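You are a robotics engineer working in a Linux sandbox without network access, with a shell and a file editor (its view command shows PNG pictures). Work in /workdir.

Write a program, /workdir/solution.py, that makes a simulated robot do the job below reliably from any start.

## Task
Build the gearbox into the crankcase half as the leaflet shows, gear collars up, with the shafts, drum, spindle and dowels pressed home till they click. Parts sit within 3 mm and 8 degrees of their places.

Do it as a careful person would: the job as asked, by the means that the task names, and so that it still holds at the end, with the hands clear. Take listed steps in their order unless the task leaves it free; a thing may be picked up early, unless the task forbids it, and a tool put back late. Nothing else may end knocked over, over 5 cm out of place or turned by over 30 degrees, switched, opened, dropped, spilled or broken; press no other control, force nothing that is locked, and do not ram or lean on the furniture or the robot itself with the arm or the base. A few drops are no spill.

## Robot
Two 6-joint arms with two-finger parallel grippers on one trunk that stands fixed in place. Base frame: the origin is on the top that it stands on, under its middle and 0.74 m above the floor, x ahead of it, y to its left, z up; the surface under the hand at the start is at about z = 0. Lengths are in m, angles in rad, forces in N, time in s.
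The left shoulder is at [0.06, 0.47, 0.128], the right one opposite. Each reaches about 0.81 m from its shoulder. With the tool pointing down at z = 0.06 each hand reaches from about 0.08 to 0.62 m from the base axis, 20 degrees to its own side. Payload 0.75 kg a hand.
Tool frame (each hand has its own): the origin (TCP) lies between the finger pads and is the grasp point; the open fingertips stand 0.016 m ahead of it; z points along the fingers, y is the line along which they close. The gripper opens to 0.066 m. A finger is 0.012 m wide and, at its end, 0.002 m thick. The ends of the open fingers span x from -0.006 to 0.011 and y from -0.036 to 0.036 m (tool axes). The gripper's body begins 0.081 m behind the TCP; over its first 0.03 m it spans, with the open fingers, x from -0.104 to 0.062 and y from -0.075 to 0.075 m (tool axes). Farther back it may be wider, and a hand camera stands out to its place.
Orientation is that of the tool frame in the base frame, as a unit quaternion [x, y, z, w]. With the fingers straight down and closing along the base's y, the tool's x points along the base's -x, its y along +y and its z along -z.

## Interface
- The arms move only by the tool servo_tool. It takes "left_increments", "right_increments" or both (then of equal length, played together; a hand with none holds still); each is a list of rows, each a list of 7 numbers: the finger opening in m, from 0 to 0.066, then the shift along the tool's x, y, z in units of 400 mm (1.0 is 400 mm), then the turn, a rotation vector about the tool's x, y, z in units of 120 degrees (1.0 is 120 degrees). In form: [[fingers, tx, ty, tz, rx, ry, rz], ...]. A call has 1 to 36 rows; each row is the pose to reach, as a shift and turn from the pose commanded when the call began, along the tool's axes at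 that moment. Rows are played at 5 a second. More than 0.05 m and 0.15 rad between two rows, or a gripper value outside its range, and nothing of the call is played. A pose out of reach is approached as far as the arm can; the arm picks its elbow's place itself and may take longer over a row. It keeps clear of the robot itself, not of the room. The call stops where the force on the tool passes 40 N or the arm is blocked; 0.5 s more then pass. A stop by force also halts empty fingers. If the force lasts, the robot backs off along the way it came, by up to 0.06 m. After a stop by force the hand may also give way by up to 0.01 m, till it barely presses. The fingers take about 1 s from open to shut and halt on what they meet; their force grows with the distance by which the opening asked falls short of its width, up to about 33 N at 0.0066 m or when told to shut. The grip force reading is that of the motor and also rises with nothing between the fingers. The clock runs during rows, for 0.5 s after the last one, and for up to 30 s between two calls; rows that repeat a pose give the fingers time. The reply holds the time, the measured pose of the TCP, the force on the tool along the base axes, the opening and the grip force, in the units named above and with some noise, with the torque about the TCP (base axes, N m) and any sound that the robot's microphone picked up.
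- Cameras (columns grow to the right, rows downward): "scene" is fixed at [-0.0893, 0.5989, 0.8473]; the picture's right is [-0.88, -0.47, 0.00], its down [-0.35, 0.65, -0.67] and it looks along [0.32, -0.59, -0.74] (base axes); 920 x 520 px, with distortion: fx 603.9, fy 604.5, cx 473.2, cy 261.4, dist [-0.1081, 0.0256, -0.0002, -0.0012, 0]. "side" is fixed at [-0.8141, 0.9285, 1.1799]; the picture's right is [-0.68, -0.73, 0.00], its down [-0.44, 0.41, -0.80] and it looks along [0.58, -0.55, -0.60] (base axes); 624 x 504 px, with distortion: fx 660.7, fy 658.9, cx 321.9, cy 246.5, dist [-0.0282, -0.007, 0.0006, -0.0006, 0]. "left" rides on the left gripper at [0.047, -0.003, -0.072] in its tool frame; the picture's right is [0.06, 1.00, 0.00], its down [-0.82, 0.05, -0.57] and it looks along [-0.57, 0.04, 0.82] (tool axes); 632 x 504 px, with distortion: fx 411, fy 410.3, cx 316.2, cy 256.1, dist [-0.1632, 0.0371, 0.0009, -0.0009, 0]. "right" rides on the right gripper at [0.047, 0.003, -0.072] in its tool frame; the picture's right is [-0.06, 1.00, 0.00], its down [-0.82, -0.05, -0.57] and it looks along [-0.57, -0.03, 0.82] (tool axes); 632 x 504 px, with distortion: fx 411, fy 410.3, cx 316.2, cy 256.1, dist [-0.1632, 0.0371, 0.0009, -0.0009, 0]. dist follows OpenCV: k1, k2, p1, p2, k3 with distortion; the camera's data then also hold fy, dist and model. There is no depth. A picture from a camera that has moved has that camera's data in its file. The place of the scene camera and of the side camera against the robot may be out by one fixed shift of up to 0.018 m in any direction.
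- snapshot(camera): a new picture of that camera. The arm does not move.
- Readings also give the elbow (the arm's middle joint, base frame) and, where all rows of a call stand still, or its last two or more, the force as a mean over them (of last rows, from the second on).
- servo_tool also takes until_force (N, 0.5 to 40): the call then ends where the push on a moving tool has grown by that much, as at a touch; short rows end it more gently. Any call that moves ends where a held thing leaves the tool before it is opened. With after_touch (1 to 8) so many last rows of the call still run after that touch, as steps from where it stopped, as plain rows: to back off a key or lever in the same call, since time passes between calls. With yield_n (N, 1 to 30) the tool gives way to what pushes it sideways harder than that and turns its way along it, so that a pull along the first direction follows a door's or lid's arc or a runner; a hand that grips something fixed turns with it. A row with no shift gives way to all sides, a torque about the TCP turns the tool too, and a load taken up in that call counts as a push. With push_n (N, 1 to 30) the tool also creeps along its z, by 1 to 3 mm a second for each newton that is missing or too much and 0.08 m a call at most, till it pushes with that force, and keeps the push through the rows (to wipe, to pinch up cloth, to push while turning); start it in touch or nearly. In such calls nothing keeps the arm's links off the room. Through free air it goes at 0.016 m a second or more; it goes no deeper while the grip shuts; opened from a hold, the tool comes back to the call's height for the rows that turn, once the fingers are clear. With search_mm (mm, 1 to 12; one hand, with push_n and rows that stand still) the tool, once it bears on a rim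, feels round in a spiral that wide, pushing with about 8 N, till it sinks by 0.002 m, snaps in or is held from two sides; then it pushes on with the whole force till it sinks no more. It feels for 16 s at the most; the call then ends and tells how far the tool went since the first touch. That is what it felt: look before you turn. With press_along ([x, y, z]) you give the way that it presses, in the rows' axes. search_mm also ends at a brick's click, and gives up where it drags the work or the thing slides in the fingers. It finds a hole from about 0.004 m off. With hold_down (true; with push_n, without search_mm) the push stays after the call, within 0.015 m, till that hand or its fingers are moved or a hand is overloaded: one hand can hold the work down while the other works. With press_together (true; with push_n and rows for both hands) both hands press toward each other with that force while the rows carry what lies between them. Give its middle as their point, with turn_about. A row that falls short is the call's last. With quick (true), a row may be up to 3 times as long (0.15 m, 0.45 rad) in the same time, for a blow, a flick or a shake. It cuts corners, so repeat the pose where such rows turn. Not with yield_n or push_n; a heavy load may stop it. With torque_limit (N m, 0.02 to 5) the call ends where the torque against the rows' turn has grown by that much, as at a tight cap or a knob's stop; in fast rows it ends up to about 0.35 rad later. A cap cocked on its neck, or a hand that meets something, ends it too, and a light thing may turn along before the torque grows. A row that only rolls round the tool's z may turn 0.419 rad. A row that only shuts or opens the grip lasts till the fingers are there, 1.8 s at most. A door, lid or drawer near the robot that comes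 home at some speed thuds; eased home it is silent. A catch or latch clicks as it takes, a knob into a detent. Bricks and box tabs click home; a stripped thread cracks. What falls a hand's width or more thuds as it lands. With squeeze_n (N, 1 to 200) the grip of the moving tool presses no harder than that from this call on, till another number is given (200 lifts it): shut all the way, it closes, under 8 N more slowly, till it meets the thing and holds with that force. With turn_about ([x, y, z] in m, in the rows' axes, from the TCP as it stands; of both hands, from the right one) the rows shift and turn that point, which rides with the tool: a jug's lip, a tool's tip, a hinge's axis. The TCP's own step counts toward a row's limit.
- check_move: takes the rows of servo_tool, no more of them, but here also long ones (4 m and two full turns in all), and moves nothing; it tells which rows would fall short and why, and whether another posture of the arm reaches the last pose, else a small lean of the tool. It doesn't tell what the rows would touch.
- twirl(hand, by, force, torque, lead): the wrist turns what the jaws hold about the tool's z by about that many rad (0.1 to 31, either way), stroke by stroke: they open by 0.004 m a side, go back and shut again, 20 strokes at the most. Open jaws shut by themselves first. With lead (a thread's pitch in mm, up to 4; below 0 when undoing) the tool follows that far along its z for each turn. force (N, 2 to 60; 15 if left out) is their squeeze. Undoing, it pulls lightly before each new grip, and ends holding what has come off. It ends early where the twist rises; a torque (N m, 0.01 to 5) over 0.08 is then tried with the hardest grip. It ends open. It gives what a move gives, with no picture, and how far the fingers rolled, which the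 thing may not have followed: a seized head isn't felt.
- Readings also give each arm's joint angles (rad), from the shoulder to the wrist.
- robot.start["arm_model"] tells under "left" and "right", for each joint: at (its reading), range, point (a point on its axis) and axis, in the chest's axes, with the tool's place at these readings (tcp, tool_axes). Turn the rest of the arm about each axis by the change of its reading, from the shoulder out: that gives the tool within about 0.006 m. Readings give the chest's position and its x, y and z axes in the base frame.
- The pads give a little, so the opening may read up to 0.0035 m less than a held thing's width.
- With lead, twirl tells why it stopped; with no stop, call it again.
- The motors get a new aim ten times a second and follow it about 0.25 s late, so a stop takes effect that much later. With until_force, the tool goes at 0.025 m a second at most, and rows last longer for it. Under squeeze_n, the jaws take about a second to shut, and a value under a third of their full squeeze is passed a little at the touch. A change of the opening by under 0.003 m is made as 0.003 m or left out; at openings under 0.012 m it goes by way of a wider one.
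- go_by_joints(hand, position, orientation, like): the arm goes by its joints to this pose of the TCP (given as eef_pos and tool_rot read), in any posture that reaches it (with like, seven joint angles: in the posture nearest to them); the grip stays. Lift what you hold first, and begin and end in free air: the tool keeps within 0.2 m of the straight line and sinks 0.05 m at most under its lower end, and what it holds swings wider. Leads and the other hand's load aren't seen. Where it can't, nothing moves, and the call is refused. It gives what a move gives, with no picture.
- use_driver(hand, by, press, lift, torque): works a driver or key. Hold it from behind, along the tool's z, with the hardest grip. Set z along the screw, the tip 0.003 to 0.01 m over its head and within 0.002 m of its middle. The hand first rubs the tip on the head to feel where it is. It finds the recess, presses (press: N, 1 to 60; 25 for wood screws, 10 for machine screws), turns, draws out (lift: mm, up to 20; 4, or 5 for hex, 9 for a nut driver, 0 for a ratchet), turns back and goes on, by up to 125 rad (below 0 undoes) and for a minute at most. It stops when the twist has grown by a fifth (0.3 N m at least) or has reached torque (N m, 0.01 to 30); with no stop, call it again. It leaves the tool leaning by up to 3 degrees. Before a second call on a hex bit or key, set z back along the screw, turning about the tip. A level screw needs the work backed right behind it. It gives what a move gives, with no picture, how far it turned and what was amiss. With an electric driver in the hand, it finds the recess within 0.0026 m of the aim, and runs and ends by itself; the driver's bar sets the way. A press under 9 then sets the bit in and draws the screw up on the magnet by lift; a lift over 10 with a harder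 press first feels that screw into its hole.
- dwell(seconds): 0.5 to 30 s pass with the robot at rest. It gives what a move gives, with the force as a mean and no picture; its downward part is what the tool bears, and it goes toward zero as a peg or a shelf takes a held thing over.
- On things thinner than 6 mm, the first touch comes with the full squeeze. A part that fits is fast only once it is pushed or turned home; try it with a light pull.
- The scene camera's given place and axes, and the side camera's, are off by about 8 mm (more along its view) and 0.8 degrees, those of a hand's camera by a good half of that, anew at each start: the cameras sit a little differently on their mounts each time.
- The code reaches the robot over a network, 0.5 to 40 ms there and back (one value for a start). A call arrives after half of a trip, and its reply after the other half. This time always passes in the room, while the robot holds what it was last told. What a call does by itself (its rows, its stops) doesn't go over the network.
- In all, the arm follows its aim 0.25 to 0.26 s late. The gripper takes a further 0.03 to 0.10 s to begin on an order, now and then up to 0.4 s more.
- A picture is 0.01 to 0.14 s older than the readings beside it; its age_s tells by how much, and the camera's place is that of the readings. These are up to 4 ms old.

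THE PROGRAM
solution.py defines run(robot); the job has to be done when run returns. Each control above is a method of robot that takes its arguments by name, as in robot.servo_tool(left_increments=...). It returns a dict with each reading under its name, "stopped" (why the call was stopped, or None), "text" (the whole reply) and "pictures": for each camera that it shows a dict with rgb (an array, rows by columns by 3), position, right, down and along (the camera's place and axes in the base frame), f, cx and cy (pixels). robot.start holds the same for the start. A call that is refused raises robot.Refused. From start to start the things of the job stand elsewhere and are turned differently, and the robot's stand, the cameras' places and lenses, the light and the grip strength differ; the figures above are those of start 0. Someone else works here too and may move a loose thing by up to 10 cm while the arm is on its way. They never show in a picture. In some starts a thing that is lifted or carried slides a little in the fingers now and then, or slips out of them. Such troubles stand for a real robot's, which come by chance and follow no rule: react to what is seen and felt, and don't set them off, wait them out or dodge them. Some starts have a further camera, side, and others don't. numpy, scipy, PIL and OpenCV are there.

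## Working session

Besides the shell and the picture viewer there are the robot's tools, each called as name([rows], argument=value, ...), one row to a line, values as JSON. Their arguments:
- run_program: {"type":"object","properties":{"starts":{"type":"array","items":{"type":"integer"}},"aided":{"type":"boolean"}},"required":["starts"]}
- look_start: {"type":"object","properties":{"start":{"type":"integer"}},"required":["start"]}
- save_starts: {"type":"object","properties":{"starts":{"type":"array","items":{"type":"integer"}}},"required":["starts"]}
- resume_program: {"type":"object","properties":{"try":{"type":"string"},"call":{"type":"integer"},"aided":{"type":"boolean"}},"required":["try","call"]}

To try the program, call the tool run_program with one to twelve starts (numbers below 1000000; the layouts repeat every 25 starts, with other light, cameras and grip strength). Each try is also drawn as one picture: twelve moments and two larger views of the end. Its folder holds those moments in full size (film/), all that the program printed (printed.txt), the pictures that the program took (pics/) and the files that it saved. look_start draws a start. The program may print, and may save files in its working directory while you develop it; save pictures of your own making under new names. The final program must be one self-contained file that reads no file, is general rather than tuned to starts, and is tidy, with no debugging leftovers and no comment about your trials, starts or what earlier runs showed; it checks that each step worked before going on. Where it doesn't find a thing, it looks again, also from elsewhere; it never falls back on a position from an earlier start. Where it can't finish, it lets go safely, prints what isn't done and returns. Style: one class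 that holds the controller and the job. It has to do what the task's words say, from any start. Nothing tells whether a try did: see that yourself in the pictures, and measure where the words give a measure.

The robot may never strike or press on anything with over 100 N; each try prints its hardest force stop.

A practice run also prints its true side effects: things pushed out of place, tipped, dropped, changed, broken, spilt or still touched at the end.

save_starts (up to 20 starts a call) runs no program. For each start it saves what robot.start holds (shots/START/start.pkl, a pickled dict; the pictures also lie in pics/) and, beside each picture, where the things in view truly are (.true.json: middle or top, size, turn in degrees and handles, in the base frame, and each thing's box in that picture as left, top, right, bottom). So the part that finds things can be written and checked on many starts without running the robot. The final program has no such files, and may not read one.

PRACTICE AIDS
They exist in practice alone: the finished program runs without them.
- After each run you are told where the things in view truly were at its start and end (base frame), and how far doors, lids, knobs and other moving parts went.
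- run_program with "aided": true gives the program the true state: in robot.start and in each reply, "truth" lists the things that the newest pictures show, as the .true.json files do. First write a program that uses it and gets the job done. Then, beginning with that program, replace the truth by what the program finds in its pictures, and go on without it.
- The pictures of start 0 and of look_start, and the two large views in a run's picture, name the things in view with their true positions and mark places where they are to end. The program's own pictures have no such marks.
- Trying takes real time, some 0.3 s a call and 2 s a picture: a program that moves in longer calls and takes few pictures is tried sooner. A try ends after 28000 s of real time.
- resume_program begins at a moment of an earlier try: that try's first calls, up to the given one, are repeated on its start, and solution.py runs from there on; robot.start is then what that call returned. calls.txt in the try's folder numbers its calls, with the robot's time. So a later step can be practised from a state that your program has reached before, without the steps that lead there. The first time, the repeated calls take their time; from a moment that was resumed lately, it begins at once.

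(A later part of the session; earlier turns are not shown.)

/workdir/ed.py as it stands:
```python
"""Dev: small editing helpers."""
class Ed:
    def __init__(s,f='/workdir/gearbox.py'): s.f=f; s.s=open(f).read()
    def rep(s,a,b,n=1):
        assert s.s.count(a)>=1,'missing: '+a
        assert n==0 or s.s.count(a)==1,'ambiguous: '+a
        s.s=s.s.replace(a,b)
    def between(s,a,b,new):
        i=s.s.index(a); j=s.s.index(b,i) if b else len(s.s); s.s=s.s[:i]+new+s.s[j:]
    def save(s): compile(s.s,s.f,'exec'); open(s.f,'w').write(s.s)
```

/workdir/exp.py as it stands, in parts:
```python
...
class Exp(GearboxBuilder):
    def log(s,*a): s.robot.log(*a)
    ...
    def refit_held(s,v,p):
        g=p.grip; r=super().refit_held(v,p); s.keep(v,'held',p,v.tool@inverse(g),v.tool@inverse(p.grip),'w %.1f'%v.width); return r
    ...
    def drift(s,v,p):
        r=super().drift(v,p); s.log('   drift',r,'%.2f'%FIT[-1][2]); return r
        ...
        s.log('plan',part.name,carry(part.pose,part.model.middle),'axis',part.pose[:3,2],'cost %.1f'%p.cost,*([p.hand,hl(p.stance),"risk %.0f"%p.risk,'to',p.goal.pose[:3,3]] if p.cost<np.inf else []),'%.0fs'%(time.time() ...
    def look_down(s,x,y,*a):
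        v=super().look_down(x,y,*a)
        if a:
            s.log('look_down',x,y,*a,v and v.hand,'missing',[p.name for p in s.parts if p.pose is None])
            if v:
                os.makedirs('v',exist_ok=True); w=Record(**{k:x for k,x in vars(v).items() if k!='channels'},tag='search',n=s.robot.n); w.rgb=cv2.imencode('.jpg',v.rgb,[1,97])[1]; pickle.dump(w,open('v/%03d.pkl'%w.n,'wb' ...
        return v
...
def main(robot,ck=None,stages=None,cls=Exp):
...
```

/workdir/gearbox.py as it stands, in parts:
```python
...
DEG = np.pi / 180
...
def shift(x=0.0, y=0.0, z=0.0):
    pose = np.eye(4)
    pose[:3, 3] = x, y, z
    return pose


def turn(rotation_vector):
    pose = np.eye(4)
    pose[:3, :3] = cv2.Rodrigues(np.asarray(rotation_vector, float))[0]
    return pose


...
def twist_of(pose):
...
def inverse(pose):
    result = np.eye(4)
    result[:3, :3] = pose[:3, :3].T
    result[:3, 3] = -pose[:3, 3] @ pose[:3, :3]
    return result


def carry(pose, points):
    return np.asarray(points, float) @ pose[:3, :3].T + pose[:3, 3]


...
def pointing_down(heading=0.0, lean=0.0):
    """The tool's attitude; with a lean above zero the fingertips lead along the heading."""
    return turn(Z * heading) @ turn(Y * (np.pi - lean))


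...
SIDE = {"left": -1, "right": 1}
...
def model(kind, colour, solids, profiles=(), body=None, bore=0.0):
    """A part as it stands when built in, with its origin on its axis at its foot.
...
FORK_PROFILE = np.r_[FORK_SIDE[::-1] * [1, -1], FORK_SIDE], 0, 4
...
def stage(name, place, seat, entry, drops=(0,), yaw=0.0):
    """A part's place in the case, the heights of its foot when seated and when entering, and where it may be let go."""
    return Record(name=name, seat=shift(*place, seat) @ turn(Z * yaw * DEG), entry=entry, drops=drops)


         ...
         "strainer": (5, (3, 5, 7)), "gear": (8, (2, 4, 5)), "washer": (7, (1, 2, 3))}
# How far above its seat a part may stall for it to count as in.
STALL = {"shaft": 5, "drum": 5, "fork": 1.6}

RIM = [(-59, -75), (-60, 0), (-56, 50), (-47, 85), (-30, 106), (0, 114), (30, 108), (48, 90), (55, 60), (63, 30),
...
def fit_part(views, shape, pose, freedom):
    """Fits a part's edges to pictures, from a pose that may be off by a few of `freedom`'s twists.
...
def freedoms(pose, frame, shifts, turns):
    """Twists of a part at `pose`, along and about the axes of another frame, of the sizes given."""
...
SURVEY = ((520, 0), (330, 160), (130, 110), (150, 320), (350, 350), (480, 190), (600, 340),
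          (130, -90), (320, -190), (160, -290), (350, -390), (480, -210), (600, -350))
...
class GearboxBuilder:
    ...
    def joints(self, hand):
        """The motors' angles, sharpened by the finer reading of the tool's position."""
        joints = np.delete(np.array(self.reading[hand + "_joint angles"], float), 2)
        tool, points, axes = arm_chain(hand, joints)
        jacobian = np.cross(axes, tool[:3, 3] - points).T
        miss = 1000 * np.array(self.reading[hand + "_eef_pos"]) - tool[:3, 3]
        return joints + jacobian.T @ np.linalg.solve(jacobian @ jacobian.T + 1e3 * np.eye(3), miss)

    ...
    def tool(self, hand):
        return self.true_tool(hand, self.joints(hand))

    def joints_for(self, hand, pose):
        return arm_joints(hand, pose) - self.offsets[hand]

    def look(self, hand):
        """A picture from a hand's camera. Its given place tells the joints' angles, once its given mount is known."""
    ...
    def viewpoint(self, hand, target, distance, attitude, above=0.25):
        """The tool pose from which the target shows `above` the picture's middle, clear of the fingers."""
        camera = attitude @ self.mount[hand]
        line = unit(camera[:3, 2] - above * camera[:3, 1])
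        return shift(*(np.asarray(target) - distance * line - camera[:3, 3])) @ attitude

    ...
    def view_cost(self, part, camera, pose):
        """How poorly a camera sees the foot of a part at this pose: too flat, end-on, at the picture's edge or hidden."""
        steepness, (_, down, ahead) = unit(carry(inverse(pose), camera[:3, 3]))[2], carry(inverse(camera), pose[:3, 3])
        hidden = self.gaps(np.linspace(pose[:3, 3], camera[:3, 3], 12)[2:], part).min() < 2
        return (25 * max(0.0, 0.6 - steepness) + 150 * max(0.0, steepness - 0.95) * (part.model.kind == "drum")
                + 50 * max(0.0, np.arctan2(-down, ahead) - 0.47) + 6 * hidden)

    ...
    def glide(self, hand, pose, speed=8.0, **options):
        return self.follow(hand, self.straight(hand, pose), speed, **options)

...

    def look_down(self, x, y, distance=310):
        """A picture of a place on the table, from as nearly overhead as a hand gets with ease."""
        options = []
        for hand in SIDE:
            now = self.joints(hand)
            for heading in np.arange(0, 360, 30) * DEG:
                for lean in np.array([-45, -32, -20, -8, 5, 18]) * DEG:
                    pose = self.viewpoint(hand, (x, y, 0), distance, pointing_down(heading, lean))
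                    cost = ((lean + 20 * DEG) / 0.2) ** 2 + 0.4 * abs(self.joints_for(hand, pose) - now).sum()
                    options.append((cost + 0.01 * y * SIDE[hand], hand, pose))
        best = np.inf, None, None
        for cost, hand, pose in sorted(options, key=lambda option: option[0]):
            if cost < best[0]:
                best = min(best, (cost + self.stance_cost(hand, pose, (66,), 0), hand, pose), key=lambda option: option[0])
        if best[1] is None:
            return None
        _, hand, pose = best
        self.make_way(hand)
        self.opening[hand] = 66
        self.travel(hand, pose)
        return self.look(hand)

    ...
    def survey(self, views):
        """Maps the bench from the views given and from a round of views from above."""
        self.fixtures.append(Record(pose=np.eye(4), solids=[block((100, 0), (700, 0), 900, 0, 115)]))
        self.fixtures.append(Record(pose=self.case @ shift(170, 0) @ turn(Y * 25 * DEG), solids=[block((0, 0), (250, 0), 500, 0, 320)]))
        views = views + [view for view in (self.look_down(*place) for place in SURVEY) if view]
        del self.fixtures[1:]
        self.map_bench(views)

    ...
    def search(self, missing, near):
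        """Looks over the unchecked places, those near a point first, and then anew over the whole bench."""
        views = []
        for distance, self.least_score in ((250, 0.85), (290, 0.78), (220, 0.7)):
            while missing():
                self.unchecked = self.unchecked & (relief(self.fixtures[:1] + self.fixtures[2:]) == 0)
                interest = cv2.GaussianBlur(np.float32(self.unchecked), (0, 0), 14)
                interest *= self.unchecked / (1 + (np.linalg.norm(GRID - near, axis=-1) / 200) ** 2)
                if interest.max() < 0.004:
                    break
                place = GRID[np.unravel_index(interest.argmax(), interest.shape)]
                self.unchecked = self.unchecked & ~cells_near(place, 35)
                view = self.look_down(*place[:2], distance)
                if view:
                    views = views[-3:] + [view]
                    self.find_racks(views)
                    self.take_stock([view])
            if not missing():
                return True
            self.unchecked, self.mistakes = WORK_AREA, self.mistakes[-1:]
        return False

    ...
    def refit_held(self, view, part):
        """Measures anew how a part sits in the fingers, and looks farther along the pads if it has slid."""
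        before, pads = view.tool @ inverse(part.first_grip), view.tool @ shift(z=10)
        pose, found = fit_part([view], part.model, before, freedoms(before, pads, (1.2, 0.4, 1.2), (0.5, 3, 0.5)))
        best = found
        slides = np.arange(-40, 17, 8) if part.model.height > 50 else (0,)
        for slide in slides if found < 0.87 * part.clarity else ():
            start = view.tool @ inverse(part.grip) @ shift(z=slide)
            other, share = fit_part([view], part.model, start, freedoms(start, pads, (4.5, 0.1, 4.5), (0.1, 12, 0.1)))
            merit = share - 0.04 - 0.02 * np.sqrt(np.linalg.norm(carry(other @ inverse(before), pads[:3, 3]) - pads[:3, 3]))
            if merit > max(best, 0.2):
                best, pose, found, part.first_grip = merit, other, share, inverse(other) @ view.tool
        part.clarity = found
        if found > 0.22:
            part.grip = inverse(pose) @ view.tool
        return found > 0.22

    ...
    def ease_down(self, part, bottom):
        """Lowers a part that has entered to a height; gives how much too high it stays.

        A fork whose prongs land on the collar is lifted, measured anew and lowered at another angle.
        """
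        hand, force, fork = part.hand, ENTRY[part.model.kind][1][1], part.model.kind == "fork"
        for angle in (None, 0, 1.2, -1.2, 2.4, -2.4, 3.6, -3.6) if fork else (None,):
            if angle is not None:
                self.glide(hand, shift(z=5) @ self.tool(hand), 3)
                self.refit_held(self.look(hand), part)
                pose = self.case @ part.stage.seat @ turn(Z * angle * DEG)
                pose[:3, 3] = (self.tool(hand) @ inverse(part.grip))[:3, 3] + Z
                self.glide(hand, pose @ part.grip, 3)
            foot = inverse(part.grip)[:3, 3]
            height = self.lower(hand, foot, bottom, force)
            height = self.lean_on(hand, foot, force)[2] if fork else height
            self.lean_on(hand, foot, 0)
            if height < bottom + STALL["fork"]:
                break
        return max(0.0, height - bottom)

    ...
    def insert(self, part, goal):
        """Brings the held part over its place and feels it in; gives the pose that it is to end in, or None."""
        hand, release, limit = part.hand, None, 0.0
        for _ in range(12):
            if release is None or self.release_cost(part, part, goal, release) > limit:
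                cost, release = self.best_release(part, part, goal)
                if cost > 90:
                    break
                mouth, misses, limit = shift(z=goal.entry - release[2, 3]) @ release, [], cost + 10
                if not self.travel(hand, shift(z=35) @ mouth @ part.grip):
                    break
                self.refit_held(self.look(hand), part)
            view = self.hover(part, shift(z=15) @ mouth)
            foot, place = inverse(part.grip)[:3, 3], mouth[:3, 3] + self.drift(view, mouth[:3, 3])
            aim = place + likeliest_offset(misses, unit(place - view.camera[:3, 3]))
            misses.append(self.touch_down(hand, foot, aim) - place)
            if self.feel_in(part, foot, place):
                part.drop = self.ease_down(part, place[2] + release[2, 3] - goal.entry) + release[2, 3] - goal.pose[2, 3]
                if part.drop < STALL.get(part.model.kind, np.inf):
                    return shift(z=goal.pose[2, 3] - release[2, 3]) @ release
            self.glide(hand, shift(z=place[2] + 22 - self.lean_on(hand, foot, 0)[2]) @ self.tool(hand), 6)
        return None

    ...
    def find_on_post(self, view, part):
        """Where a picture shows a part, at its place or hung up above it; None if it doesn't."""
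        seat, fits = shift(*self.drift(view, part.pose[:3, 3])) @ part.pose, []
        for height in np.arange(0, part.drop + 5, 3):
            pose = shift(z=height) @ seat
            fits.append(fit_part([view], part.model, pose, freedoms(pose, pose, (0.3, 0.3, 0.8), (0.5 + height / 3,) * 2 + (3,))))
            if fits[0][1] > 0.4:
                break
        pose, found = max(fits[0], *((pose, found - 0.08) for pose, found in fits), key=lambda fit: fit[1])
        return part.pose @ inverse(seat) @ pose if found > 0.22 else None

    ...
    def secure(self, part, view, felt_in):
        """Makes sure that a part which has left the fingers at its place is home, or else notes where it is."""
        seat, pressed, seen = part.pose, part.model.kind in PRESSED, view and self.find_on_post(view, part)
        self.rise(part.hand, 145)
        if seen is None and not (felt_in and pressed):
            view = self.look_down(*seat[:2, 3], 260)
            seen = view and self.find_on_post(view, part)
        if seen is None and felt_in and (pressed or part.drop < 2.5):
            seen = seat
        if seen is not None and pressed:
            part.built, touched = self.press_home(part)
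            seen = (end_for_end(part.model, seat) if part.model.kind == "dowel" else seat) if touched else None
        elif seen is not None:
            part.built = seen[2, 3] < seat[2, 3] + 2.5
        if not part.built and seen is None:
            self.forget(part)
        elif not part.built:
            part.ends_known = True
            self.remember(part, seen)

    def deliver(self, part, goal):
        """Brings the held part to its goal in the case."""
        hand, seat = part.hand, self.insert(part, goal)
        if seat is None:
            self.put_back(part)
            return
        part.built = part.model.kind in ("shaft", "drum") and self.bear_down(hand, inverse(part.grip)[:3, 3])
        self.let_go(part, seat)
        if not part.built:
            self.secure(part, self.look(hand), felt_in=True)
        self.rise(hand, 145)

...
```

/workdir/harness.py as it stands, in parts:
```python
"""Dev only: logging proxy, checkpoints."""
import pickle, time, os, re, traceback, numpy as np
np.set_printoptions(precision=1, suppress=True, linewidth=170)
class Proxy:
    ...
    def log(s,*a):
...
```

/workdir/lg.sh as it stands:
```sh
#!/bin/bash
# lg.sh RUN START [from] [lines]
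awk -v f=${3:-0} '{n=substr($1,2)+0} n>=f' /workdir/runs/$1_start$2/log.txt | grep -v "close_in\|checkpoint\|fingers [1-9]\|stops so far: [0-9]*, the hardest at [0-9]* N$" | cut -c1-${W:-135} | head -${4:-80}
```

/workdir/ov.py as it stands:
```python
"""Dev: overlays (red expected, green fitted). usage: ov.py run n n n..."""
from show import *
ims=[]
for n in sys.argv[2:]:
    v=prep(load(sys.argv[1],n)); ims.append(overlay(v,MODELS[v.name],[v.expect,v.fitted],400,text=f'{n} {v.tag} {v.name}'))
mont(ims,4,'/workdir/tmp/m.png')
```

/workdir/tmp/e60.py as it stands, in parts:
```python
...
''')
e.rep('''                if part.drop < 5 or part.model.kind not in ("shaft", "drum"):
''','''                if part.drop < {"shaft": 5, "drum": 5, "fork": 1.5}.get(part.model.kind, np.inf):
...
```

```bash
cd /workdir; for r in "048 118" "049 139"; do W=110 ./lg.sh $r 0 1000 | grep "TRIAL\|RESULT\|lower\|Error\|STAGE" | sed 's/^\[[0-9]* [0-9]*s\] *//; s/lower [0-9]* to//' | awk '/TRIAL/{printf "\n"} {printf "%s | ",$0}'; done
```

```text
TRIAL 0 0 yaw [-1.  -1.1 -0.3] |  67.8 got 70.0 |  67.8 got 68.9 | RESULT 1.0 yaw [ 0.7 -1.   0.1] calls 19 | 
TRIAL 1 -1.5 yaw [ 0.1 -0.2 -1.1] |  67.8 got 74.2 |  67.8 got 68.8 | RESULT 0.9 yaw [-0.9  0.8 -0.1] calls 18 | 
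TRIAL 2 1.5 yaw [-0.3  0.1  1.4] |  67.8 got 76.9 |  67.8 got 69.0 | RESULT 1.2 yaw [ 0.1  1.5 -0.9] calls 16 | 
TRIAL 3 -1 yaw [-0.   0.4 -0.9] |  67.8 got 70.1 |  67.8 got 70.0 |  67.8 got 70.1 |  67.8 got 70.1 |  67.8 got 70.3 |  67.8 got 69.3 | RESULT 1.3 yaw [-0.7 -0.2 -2.5] calls 53 | 
TRIAL 4 1 yaw [-0.2 -0.1  0.6] |  67.8 got 68.6 | RESULT 0.8 yaw [-1.1  0.2  0.7] calls 9 | 
TRIAL 5 -0.5 yaw [-0.1 -0.  -0.3] |  67.8 got 80.1 |  67.8 got 68.8 | RESULT 0.8 yaw [-0.2 -0.2 -0.7] calls 16 | 
TRIAL 6 0.5 yaw [-0.   0.2  0.3] |  67.8 got 69.9 |  67.8 got 69.2 | RESULT 1.3 yaw [-0.   0.4 -0.9] calls 15 | 
TRIAL 7 -2 yaw [ 0.2  0.1 -1.6] |  67.8 got 73.3 |  67.8 got 68.8 | RESULT 0.9 yaw [0.  0.9 0.3] calls 17 | 
TRIAL 8 2 yaw [0.1 0.2 2. ] |  67.8 got 68.9 | RESULT 1.0 yaw [-0.2  0.6  2.5] calls 6 | 
TRIAL 9 0 yaw [-0.1  0.4  0.4] |  67.8 got 69.1 | RESULT 1.2 yaw [ 0.1 -0.4 -1.4] calls 8 | 
TRIAL 10 0 yaw [ 0.1  0.4 -0.1] |  67.8 got 70.2 |  67.8 got 68.7 | RESULT 0.8 yaw [-0.4  0.1  0.3] calls 17 | 
TRIAL 0 0 yaw [ 0.3  0.1 -0.6] |  67.1 got 66.9 | RESULT 0.0 yaw [ 0.4 -0.1 -1.2] calls 7 | 
TRIAL 1 -1.5 yaw [ 0.2  0.3 -1.1] |  67.1 got 66.7 | RESULT 0.0 yaw [-0.2 -1.1 -1.3] calls 5 | 
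TRIAL 2 1.5 yaw [-0.4  0.1  1.4] |  67.1 got 70.4 |  67.1 got 69.7 |  67.1 got 71.5 |  67.1 got 70.2 |  67.1 got 70.3 |  67.1 got 66.6 | RESULT 0.0 yaw [ 0.3  0.3 -3. ] calls 54 | 
TRIAL 3 -1 yaw [-0.3  0.3 -1.3] |  67.1 got 68.2 | RESULT 0.0 yaw [ 0.8 -1.4 -0.1] calls 7 | 
TRIAL 4 1 yaw [0.1 0.1 1.2] |  67.1 got 68.0 | RESULT 0.7 yaw [-0.4 -0.3 -0. ] calls 5 | 
TRIAL 5 -0.5 yaw [ 0.4  0.4 -0.7] |  67.1 got 80.5 |  67.1 got 81.6 |  67.1 got 81.8 |  67.1 got 70.3 |  67.1 got 68.7 | RESULT 1.5 yaw [ 0.4 -0.6  4.3] calls 50 | 
TRIAL 6 0.5 yaw [0.4 0.5 0.7] |  67.1 got 69.1 |  67.1 got 70.2 |  67.1 got 71.3 |  67.1 got 67.8 | RESULT 0.1 yaw [ 0.   0.1 -2.2] calls 33 | 
TRIAL 7 -2 yaw [ 0.2  0.3 -1.8] |  67.1 got 68.0 | RESULT 0.4 yaw [-0.3 -0.6 -2.1] calls 5 | 
TRIAL 8 2 yaw [-0.3  0.   1.7] |  67.1 got 68.0 | RESULT 0.7 yaw [ 0.4 -0.   2.6] calls 6 | 
TRIAL 9 0 yaw [0.2 0.3 0.3] |  67.1 got 68.8 | RESULT 1.6 yaw [-0.1  0.1  0.7] calls 8 | 
TRIAL 10 0 yaw [-0.1  0.5  0.3] |  67.1 got 66.6 | RESULT 0.0 yaw [-0.5 -0.2 -0.2] calls 6 | STAGE 5 shift fork done | 
TRIAL 0 0 yaw [ 0.4 -0.3 -0.2] |  82.3 got 86.1 |  82.3 got 86.4 |  82.3 got 87.3 |  82.3 got 82.3 | RESULT 0.0 yaw [ 0.  -0.4 -1.1] calls 32 | 
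TRIAL 1 -1.5 yaw [ 0.2 -0.  -1.8] |  82.3 got 83.2 | RESULT 0.8 yaw [-0.5 -0.5 -2.2] calls 5 | 
TRIAL 2 1.5 yaw [-0.4 -0.1  1.2] |  82.3 got 93.6 |  82.3 got 88.4 |  82.3 got 86.6 |  82.3 got 91.6 |  82.3 got 87.7 |  82.3 got 87.5 |  82.3 got 89.1 |  82.3 got 88.5 | RESULT 6.1 yaw [ 0.1  0.2 -3.8] calls 72 | 
TRIAL 3 -1 yaw [-0.3 -0.  -1.3] |  82.3 got 87.4 |  82.3 got 89.8 |  82.3 got 87.5 |  82.3 got 87.2 |  82.3 got 89.9 |  82.3 got 88.3 |  82.3 got 87.2 |  82.3 got 87.8 | RESULT 5.5 yaw [ 0.1 -0.  -4.6] calls 74 | 
TRIAL 4 1 yaw [-0.6  0.   0.5] |  82.3 got 87.3 |  82.3 got 87.6 |  82.3 got 88.9 |  82.3 got 90.0 |  82.3 got 87.4 |  82.3 got 90.2 |  82.3 got 87.6 |  82.3 got 83.3 | RESULT 0.9 yaw [ 0.1  0.4 -2.7] calls 79 | 
TRIAL 5 -0.5 yaw [-0.  -0.2 -1. ] |  82.3 got 87.3 |  82.3 got 86.6 |  82.3 got 89.7 |  82.3 got 87.5 |  82.3 got 86.6 |  82.3 got 90.4 |  82.3 got 87.2 |  82.3 got 82.4 | RESULT 0.0 yaw [-0.6 -0.8 -4. ] calls 73 | 
TRIAL 6 0.5 yaw [-0.1 -0.4  0.4] |  82.3 got 87.3 |  82.3 got 89.7 |  82.3 got 90.8 |  82.3 got 87.1 |  82.3 got 87.8 |  82.3 got 89.9 |  82.3 got 87.5 |  82.3 got 82.8 | RESULT 0.5 yaw [ 0.6 -0.2 -3. ] calls 78 | 
TRIAL 7 -2 yaw [-0.1  0.  -2.2] |  82.3 got 86.9 |  82.3 got 88.2 |  82.3 got 87.6 |  82.3 got 87.1 |  82.3 got 86.8 |  82.3 got 88.7 |  82.3 got 86.8 |  82.3 got 88.1 | RESULT 5.6 yaw [-0.5 -0.6 -3.9] calls 71 | 
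TRIAL 8 2 yaw [-0.1 -0.2  1.7] |  82.3 got 87.1 |  82.3 got 90.0 |  82.3 got 87.4 |  82.3 got 87.9 |  82.3 got 88.2 |  82.3 got 88.6 |  82.3 got 87.1 |  82.3 got 88.2 | RESULT 5.7 yaw [-0.1  0.2 -4.1] calls 78 | 
TRIAL 9 0 yaw [-0.1  0.1 -0.3] |  82.3 got 89.5 |  82.3 got 87.2 |  82.3 got 89.1 |  82.3 got 89.9 |  82.3 got 87.2 |  82.3 got 90.2 |  82.3 got 88.1 |  82.3 got 82.9 | RESULT 0.5 yaw [ 0.   0.3 -2.6] calls 77 | 
TRIAL 10 0 yaw [-0.1  0.4 -0.3] |  82.3 got 87.4 |  82.3 got 87.5 |  82.3 got 87.8 |  82.3 got 83.6 | RESULT 1.4 yaw [-0.2  0.5 -1. ] calls 34 | STAGE 8 shift fork done | 
```

```bash
cd /workdir && W=150 ./lg.sh 048 118 0 3000 | grep -v "drift" | sed 's/^\[\([0-9]*\) [0-9]*s\] */\1 /' > tmp/o.txt; head -50 tmp/o.txt; grep -n "seat\|plan" tmp/o.txt; tail -14 tmp/o.txt
```

```text
283 plan shift fork [197.1  12.6   8. ] axis [0. 0. 1.] cost 12.8 right (-120, 10) risk 0 to [419.1 -16.   66. ] 1s
286 rest moved [-0.1 -0.5 -1. ] rot [0.  0.  0.1] tilt 0.0 found 0.62  
288 rest moved [-0.4 -0.3 -0.5] rot [0. 0. 0.] tilt 0.0 found 0.61  
294 fingers 0 -> 14.6 tool moved [-0.4  0.5  0. ]
296 held moved [ 0.   0.6 -0.4] rot [-0.  -0.8  0.1] tilt 1.7 found 0.25  w 14.6
299 held moved [-0.1  0.1  0.1] rot [ 0.1 -0.  -0. ] tilt 0.6 found 0.29  w 14.6
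301 held moved [-0.6  0.   0.4] rot [ 0.   1.  -0.2] tilt 1.5 found 0.31  w 14.6
306 TAP from [-0.2 -0.2  2.4] to [-0.1 -0.4  0.1] q2 0.62
307 lean 4 [-0.7 -1.4 -7.4] F [-4. -6. -1.]
307 TRIAL 0 0 yaw [-1.  -1.1 -0.3]
315 lean 7 [ -1.   -1.5 -38.3] F [ 4.  6. 11.]
315 lower 8 to 67.8 got 70.0
316 lean 7 [ -0.9  -1.4 -38.6] F [ 5.  7. 12.]
319 held moved [ 1.3  0.3 -0.7] rot [-0.2 -1.6  0.3] tilt 1.0 found 0.24  w 14.6
322 lean 7 [  0.4  -1.4 -39.3] F [-4. -6.  2.]
324 lean 7 [  0.4  -1.6 -39.4] F [-5. -7.  6.]
324 lower 4 to 67.8 got 68.9
325 lean 7 [  0.4  -1.6 -39.4] F [-3. -5.  6.]
326 RESULT 1.0 yaw [ 0.7 -1.   0.1] calls 19
328 held moved [-0.2 -0.   0.2] rot [-0.1 -0.8  0.3] tilt 1.6 found 0.23  w 14.6
329 TRIAL 1 -1.5 yaw [ 0.1 -0.2 -1.1]
331 lean 7 [ -0.1  -1.8 -33.8] F [7. 9. 6.]
333 lean 7 [ -0.   -1.6 -34.1] F [-0. -1.  4.]
333 lower 4 to 67.8 got 74.2
334 lean 7 [ -0.   -1.8 -35.6] F [2. 1. 4.]
337 held moved [ 0.5  0.1 -0.6] rot [-0.1 -0.4 -0. ] tilt 1.0 found 0.25  w 14.6
343 lean 7 [  0.3  -1.4 -39.1] F [0. 0. 7.]
345 lean 7 [  0.3  -1.1 -39.5] F [ 7. 10. 13.]
345 lower 7 to 67.8 got 68.8
346 lean 7 [  0.3  -1.1 -39.6] F [ 2.  3. 10.]
347 RESULT 0.9 yaw [-0.9  0.8 -0.1] calls 18
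349 held moved [-0.2 -0.   0.1] rot [0.2 0.4 0.2] tilt 0.9 found 0.23  w 14.6
350 TRIAL 2 1.5 yaw [-0.3  0.1  1.4]
352 lean 7 [  0.2  -1.3 -31.4] F [-1. -1.  2.]
352 lower 2 to 67.8 got 76.9
353 lean 7 [  0.3  -1.5 -35.2] F [2. 3. 3.]
356 held moved [-0.7 -0.2  0.6] rot [ 0.1  3.4 -0.1] tilt 3.5 found 0.26  w 14.6
362 lean 7 [  0.4  -1.5 -38.9] F [ 3.  3. 11.]
364 lean 7 [  0.3  -1.6 -39.3] F [ 5.  8. 14.]
364 lower 7 to 67.8 got 69.0
365 lean 7 [  0.5  -1.7 -39.3] F [ 4.  5. 12.]
366 RESULT 1.2 yaw [ 0.1  1.5 -0.9] calls 16
368 held moved [-0.9  0.   0.7] rot [ 0.1  1.4 -0.7] tilt 0.3 found 0.23  w 14.6
369 TRIAL 3 -1 yaw [-0.   0.4 -0.9]
372 lean 7 [ -0.2  -1.9 -38.1] F [6. 7. 8.]
374 lean 7 [ -0.2  -1.9 -38.1] F [-3. -5.  6.]
374 lower 5 to 67.8 got 70.1
375 lean 7 [ -0.2  -1.9 -38.4] F [ 4.  6. 10.]
378 held moved [-0.2 -0.2 -0. ] rot [-0.1  0.6 -0.2] tilt 0.6 found 0.23  w 14.6
382 lean 7 [ -0.5  -1.9 -38.3] F [4. 5. 9.]
1:283 plan shift fork [197.1  12.6   8. ] axis [0. 0. 1.] cost 12.8 right (-120, 10) risk 0 to [419.1 -16.   66. ] 1s
142:534 seat moved [ 0.4 -0.1  1.4] rot [1.6 1.1 5.1] tilt 1.2 found 0.42  drop 0.8 -> up 4.4
143:535 plan shift fork [401.4 -24.3  78.8] axis [0. 0. 1.] cost 12.0 right (-60, -50) risk 0 to [419.1 -16.   66. ] 1s
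282:777 seat moved [0.  0.5 0.7] rot [ 1.6 -0.2 -0.9] tilt 0.4 found 0.48  drop 0.0 -> up 0.7
757 TRIAL 9 0 yaw [0.2 0.3 0.3]
761 lean 7 [ -1.5   2.6 -38.5] F [-0.  0.  9.]
763 lean 7 [ -1.7   2.5 -38.8] F [-3. -2. 10.]
763 lower 6 to 67.1 got 68.8
764 lean 7 [ -1.7   2.5 -38.9] F [-6. -4.  9.]
765 RESULT 1.6 yaw [-0.1  0.1  0.7] calls 8
767 held moved [ 1.6 -2.1 -2.3] rot [-0.   0.1  0. ] tilt 0.3 found 0.43  w 11.8
768 TRIAL 10 0 yaw [-0.1  0.5  0.3]
772 lean 7 [ -0.2   0.3 -40.9] F [-4. -2.  8.]
772 lower 4 to 67.1 got 66.6
773 lean 7 [ -0.4   0.7 -41.5] F [ 7.  5. 12.]
774 RESULT 0.0 yaw [-0.5 -0.2 -0.2] calls 6
777 seat moved [0.  0.5 0.7] rot [ 1.6 -0.2 -0.9] tilt 0.4 found 0.48  drop 0.0 -> up 0.7
779 STAGE 5 shift fork done
```

```bash
cd /workdir && grep -n "held\|rest" tmp/o.txt | sed -n '22,60p' | cut -c1-120; python ov.py 048_start118 301 319 534 767 777
```

```text
104:473 held moved [-0.1  0.  -0. ] rot [-0.2  0.6  0.2] tilt 0.4 found 0.22  w 14.6
111:484 held moved [ 0.1 -0.2 -0.3] rot [ 0.  -0.3 -0.3] tilt 1.4 found 0.23  w 14.6
116:493 held moved [-0.2 -0.   0.1] rot [ 0.2  1.4 -0.3] tilt 0.6 found 0.23  w 14.6
122:502 held moved [-0.2  0.   0.2] rot [-0.1  0.8 -0. ] tilt 0.7 found 0.22  w 14.6
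130:513 held moved [-0.5  0.3  1.3] rot [-0.2 -2.3  1.3] tilt 1.9 found 0.26  w 14.6
137:525 held moved [ 0.5 -0.3 -1.3] rot [ 0.3  0.2 -1. ] tilt 1.8 found 0.23  w 14.6
144:537 rest moved [-0.3  0.1  0.2] rot [-1.1 -0.   0.9] tilt 1.2 found 0.56  
145:539 rest moved [0.1 0.2 0.1] rot [-0.6 -0.   0.5] tilt 1.2 found 0.56  
147:549 held moved [ 0.  -0.4 -0.3] rot [ 0.5  0.3 -0.6] tilt 2.3 found 0.71  w 13.9
148:551 held moved [-0.1  0.1 -0.5] rot [ 0.  -0.  -0.2] tilt 0.6 found 0.77  w 13.9
149:553 held moved [-0.   0.  -0.2] rot [-0.1  0.1  0. ] tilt 0.7 found 0.76  w 13.9
156:567 held moved [ 0.1 -0.4 -0.2] rot [-0.1 -0.9  0.2] tilt 1.3 found 0.52  w 13.9
161:575 held moved [ 0.1 -0.4  0.3] rot [-0. -1.  0.] tilt 1.7 found 0.49  w 13.9
167:585 held moved [-0.2  0.5  0.4] rot [-0.6  2.6  0.8] tilt 2.9 found 0.41  w 13.9
172:595 held moved [ 0.1 -0.2  0.8] rot [0.2 0.4 0. ] tilt 1.1 found 0.36  w 13.9
177:604 held moved [ 0.   0.3 -0.6] rot [-0.3  1.1  0.1] tilt 1.0 found 0.38  w 13.6
182:614 held moved [-0.2 -0.3  0.2] rot [ 0.2  1.2 -0.1] tilt 1.3 found 0.42  w 13.6
187:624 held moved [-0.2  1.2  0.5] rot [-0.2 -2.6 -0.1] tilt 1.7 found 0.38  w 13.0
192:632 held moved [ 1.1 -2.1 -1.8] rot [ 0.4  1.6 -0.6] tilt 1.2 found 0.43  w 12.9
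199:642 held moved [ 0.2 -0.4  0.1] rot [ 0.  -0.2 -0.1] tilt 2.0 found 0.56  w 12.7
205:650 held moved [ 0.5 -0.3  1.4] rot [-0.1 -9.1  0.2] tilt 8.7 found 0.44  w 12.7
210:657 held moved [-1.5  2.4  0.1] rot [-0.2  7.9  0.3] tilt 9.4 found 0.39  w 12.5
214:664 held moved [ 0.3 -0.3 -0.6] rot [-0.   1.8  0. ] tilt 1.8 found 0.37  w 12.5
218:671 held moved [-0.1 -0.7 -0.6] rot [-0.   6.3 -0.3] tilt 6.3 found 0.47  w 12.5
229:692 held moved [ 0.8 -0.9  0.5] rot [ 0.1 -9.3 -0. ] tilt 7.8 found 0.44  w 12.3
236:703 held moved [ 0.1 -0.2  0.9] rot [-0.2 -0.7  0.3] tilt 1.7 found 0.35  w 12.0
243:714 held moved [-1.4  2.5 -0.5] rot [ 0.2 -3.3 -0.5] tilt 1.8 found 0.38  w 12.0
247:721 held moved [ 1.6 -2.7  0.7] rot [-0.3  4.2  0.8] tilt 5.2 found 0.34  w 11.9
252:730 held moved [ 0.1  0.1 -1.6] rot [ 0.1  1.6 -0.4] tilt 1.1 found 0.40  w 11.9
258:739 held moved [ 0.4 -0.5  0.2] rot [ 0.2 -0.9 -0.2] tilt 0.8 found 0.39  w 11.9
263:747 held moved [-0.2 -0.2  0.5] rot [-0.2 -1.3  0.2] tilt 1.3 found 0.41  w 11.8
269:756 held moved [ 0.4 -0.2  0.6] rot [-0.  -0.8  0.2] tilt 1.5 found 0.43  w 11.8
276:767 held moved [ 1.6 -2.1 -2.3] rot [-0.   0.1  0. ] tilt 0.3 found 0.43  w 11.8
```

View /workdir/tmp/m.png

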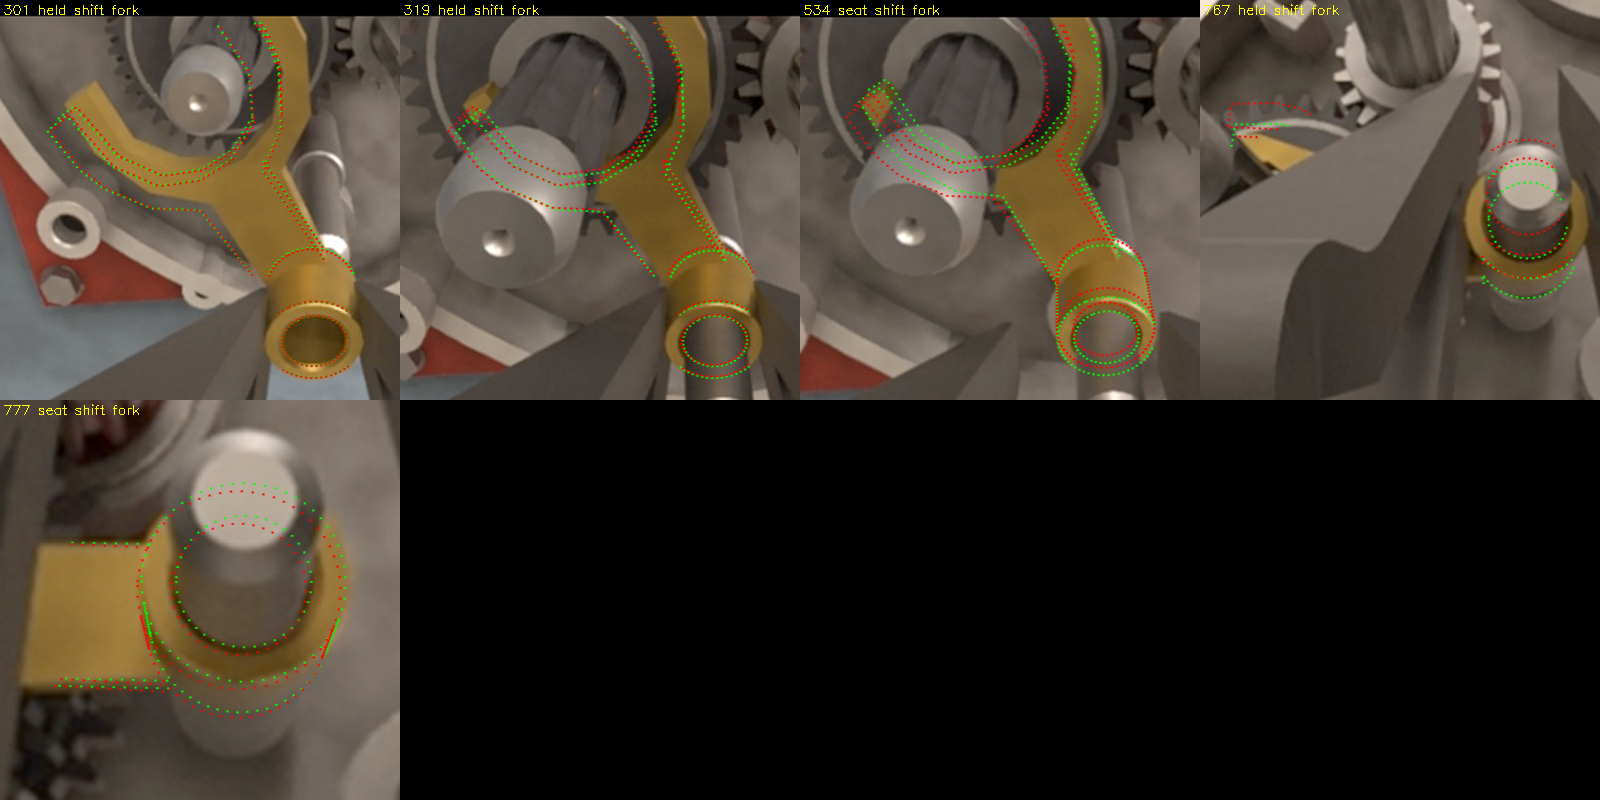

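```bash
cd /workdir && cat > tmp/e62.py <<'EOF'
from ed import Ed
e=Ed()
e.rep('''        before, pads = view.tool @ inverse(part.first_grip), view.tool @ shift(z=10)
        pose, found = fit_part([view], part.model, before, freedoms(before, pads, (1.2, 0.4, 1.2), (0.5, 3, 0.5)))
''','''        before, pads = view.tool @ inverse(part.first_grip), view.tool @ shift(z=10)
        roll = [np.r_[0, 0, 0, Z * 3.5 * DEG]] * (part.model.kind == "fork")
        pose, found = fit_part([view], part.model, before, np.array([*freedoms(before, pads, (1.2, 0.4, 1.2), (0.5, 3, 0.5)), *roll]))
''')
e.rep('''fit_part([view], part.model, start, freedoms(start, pads, (4.5, 0.1, 4.5), (0.1, 12, 0.1)))''',
'''fit_part([view], part.model, start, np.array([*freedoms(start, pads, (4.5, 0.1, 4.5), (0.1, 12, 0.1)), *roll]))''')
e.rep('''        """How poorly a camera sees the foot of a part at this pose: too flat, end-on, at the picture's edge or hidden."""
''','''        """How poorly a camera sees a part's foot and a fork's prongs: too flat, end-on, at the picture's edge or hidden."""
''')
e.rep('''        return (25 * max(0.0, 0.6 - steepness)''','''        prongs = carry(inverse(camera) @ pose, np.c_[FORK_PROFILE[0], np.zeros(len(FORK_PROFILE[0]))])
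        rows, columns = prongs[:, 1] / prongs[:, 2], prongs[:, 0] / prongs[:, 2]
        shown = np.mean((rows > -0.6) & (rows < 0.3 * abs(columns) - 0.2)) if part.model.kind == "fork" else 1.0
        return (12 * max(0.0, 0.5 - shown) + 25 * max(0.0, 0.6 - steepness)''')
e.rep('''            if height < bottom + STALL["fork"]:
''','''            if height < bottom + 1.8:
''')
e.rep('''part.drop < STALL.get(part.model.kind, np.inf):''','''part.drop < 5 or part.model.kind not in ("shaft", "drum"):''')
e.rep('''# How far above its seat a part may stall for it to count as in.
STALL = {"shaft": 5, "drum": 5, "fork": 1.6}
''','')
e.between('''    def look_down(self''','''        best = np.inf, None, None
        for cost, hand, pose in sorted(options''','''    def look_at(self, place, distance=310, slant=0):
        """A picture of a place, from as near to this slant from overhead as a hand gets with ease."""
        options = []
        for hand in SIDE:
            now = self.joints(hand)
            for heading in np.arange(0, 360, 30) * DEG:
                for lean in np.array([-45, -32, -20, -8, 5, 18]):
                    pose = self.viewpoint(hand, place, distance, pointing_down(heading, lean * DEG))
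                    cost = ((lean + 20 - slant) / 11.5) ** 2 + 0.4 * abs(self.joints_for(hand, pose) - now).sum()
                    options.append((cost + 0.01 * place[1] * SIDE[hand], hand, pose))
''')
e.rep('self.look_down(*place) for place in SURVEY','self.look_at((x, y, 0)) for x, y in SURVEY')
e.rep('self.look_down(*place[:2], distance)','self.look_at(place, distance)')
e.between('''        seat, fits = shift(*self.drift''','''        pose, found = max(fits[0]''','''        seat, fits, fork = shift(*self.drift(view, part.pose[:3, 3])) @ part.pose, [], part.model.kind == "fork"
        for height in np.arange(0, max(part.drop + 5, 7 * fork), 3):
            pose = shift(z=height) @ seat
            fits.append(fit_part([view], part.model, pose, freedoms(pose, pose, (0.3, 0.3, 0.8), (0.5 + height / 3,) * 2 + (3,))))
            if fits[0][1] > 0.4 and not fork:
                break
''')
e.rep('''            view = self.look_down(*seat[:2, 3], 260)
''','''            view = self.look_at(seat[:3, 3], 200, 35 * (part.model.kind == "fork"))
''')
e.rep('''            self.secure(part, self.look(hand), felt_in=True)
''','''            self.secure(part, None if part.model.kind == "fork" else self.look(hand), felt_in=True)
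''')
e.save()
e=Ed('/workdir/exp.py')
e.rep('''    def look_down(s,x,y,*a):
        v=super().look_down(x,y,*a)
''','''    def look_at(s,place,*a):
        v=super().look_at(place,*a); x,y=np.round(place[:2])
''')
e.save()
EOF
python -m tmp.e62 && cat > solution.py <<'EOF'
import sys; sys.path.insert(0,'/workdir')
from exp import *
class T(Exp):
    def ease_down(s,part,bottom):
        hand=part.hand; offs=(0,-1.5,1.5,-4,0,4,0)
        def yaw(): return twist_of(inverse(s.case@part.stage.seat)@s.tool(hand)@inverse(part.grip))[3:]/DEG
        for k,off in enumerate(offs):
            s.log('TRIAL',k,off,'yaw',yaw()); n=s.robot.n; r=super().ease_down(part,bottom); s.log('RESULT %.1f'%r,'yaw',yaw(),'calls',s.robot.n-n)
            t=robot_truth(s); s.log('TRUE',t)
            if k==len(offs)-1: return r
            s.glide(hand,shift(z=14)@s.tool(hand),4)
            s.refit_held(s.look(hand),part)
            pose=s.case@part.stage.seat@turn(Z*offs[k+1]*DEG); pose[:3,3]=(s.tool(hand)@inverse(part.grip))[:3,3]
            s.glide(hand,pose@part.grip,3)
def robot_truth(s):
    s.look(s.held.hand); return [(round(1000*t['centre'][2]),t['yaw']) for t in s.robot.truth if t['name']=='shift fork' and t['centre'][2]>0.05]
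CK={'122':('044_start122/ck05.pkl',5),'106':('042_start106/ck05.pkl',5),'118':('044_start118/ck05.pkl',5),'139':('044_start139/ck08.pkl',8)}
def run(robot):
    ck,k=CK[os.getcwd().split('start')[-1]]; main(robot,ck,[k],T)
EOF
```

```text
(no output)
```

resume_program(try="044_start118", call=283, aided=true)

```text
start 118: the program ran to its end; ended at 1288 s after 498 calls; force stops 0; side effects: none; picture: runs/050_start118/film.png
truly, at the start (base frame, m): largest countershaft gear middle [0.514, -0.055, 0.008], turned 8.0 degrees; large countershaft gear middle [0.323, -0.191, 0.008], turned -9.0 degrees; small countershaft gear middle [0.099, -0.153, 0.008], turned 165.0 degrees; smallest countershaft gear middle [0.324, -0.296, 0.007], turned 170.0 degrees; small mainshaft gear middle [0.241, -0.063, 0.008], turned 58.0 degrees; medium mainshaft gear middle [0.328, 0.332, 0.008], turned -123.0 degrees; large mainshaft gear middle [0.201, 0.183, 0.007], turned -106.0 degrees; kick pinion middle [0.37, 0.174, 0.005], turned 81.0 degrees; shift fork middle [0.086, 0.245, 0.008], turned 81.0 degrees; shift fork middle [0.189, 0.01, 0.008], turned 88.0 degrees; thrust washer middle [0.48, -0.218, 0.025], turned -95.0 degrees; thrust washer middle [0.475, -0.274, 0.025], turned -95.0 degrees; oil strainer middle [0.429, -0.278, 0.033], turned -95.0 degrees; mainshaft middle [0.457, 0.368, 0.051], turned -85.0 degrees; countershaft middle [0.462, 0.318, 0.051], turned -85.0 degrees; shift drum middle [0.68, 0.284, 0.015], turned -161.0 degrees
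truly, at the end (base frame, m): largest countershaft gear middle [0.375, -0.04, 0.048], turned 86.0 degrees; large countershaft gear middle [0.375, -0.04, 0.064], turned -111.0 degrees; small countershaft gear middle [0.099, -0.153, 0.008], turned 165.0 degrees; smallest countershaft gear middle [0.324, -0.296, 0.007], turned 170.0 degrees; small mainshaft gear middle [0.375, 0.0, 0.064], turned 97.0 degrees; medium mainshaft gear middle [0.328, 0.332, 0.008], turned -123.0 degrees; large mainshaft gear middle [0.201, 0.183, 0.007], turned -106.0 degrees; kick pinion middle [0.37, 0.174, 0.005], turned 81.0 degrees; shift fork middle [0.086, 0.245, 0.008], turned 81.0 degrees; shift fork middle [0.394, -0.03, 0.074], turned -150.0 degrees; thrust washer middle [0.48, -0.218, 0.025], turned -95.0 degrees; thrust washer middle [0.475, -0.274, 0.025], turned -95.0 degrees; oil strainer middle [0.429, -0.278, 0.033], turned -95.0 degrees; mainshaft middle [0.375, 0.0, 0.073], turned 125.0 degrees; countershaft middle [0.375, -0.04, 0.073], turned 154.0 degrees; shift drum middle [0.68, 0.284, 0.015], turned -161.0 degrees
```

resume_program(try="044_start139", call=391, aided=true)

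```text
start 139: the program ran to its end; ended at 864 s after 123 calls; force stops 0; side effects: none; picture: runs/051_start139/film.png
truly, at the start (base frame, m): largest countershaft gear middle [0.173, -0.137, 0.008], turned 23.0 degrees; large countershaft gear middle [0.206, -0.254, 0.008], turned -52.0 degrees; small countershaft gear middle [0.253, -0.43, 0.008], turned 46.0 degrees; smallest countershaft gear middle [0.473, -0.129, 0.007], turned -60.0 degrees; small mainshaft gear middle [0.187, -0.057, 0.008], turned 46.0 degrees; medium mainshaft gear middle [0.344, 0.229, 0.008], turned -173.0 degrees; large mainshaft gear middle [0.352, 0.15, 0.007], turned -140.0 degrees; kick pinion middle [0.163, 0.194, 0.005], turned -3.0 degrees; shift fork middle [0.197, 0.021, 0.008], turned -140.0 degrees; shift fork middle [0.057, 0.159, 0.008], turned 62.0 degrees; thrust washer middle [0.472, -0.276, 0.025], turned -103.0 degrees; thrust washer middle [0.459, -0.331, 0.025], turned -103.0 degrees; oil strainer middle [0.412, -0.328, 0.033], turned -103.0 degrees; mainshaft middle [0.466, 0.32, 0.051], turned -102.0 degrees; countershaft middle [0.456, 0.271, 0.051], turned -102.0 degrees; shift drum middle [0.245, 0.299, 0.015], turned -146.0 degrees
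truly, at the end (base frame, m): largest countershaft gear middle [0.325, -0.09, 0.048], turned -77.0 degrees; large countershaft gear middle [0.325, -0.09, 0.064], turned 111.0 degrees; small countershaft gear middle [0.325, -0.09, 0.08], turned -48.0 degrees; smallest countershaft gear middle [0.473, -0.129, 0.007], turned -60.0 degrees; small mainshaft gear middle [0.325, -0.05, 0.064], turned -145.0 degrees; medium mainshaft gear middle [0.325, -0.05, 0.08], turned 48.0 degrees; large mainshaft gear middle [0.352, 0.15, 0.007], turned -140.0 degrees; kick pinion middle [0.163, 0.194, 0.005], turned -3.0 degrees; shift fork middle [0.344, -0.06, 0.09], turned 151.0 degrees; shift fork middle [0.344, -0.079, 0.074], turned -151.0 degrees; thrust washer middle [0.472, -0.276, 0.025], turned -103.0 degrees; thrust washer middle [0.459, -0.331, 0.025], turned -103.0 degrees; oil strainer middle [0.412, -0.328, 0.033], turned -103.0 degrees; mainshaft middle [0.325, -0.05, 0.073], turned 123.0 degrees; countershaft middle [0.325, -0.09, 0.073], turned 142.0 degrees; shift drum middle [0.245, 0.299, 0.015], turned -146.0 degrees
```

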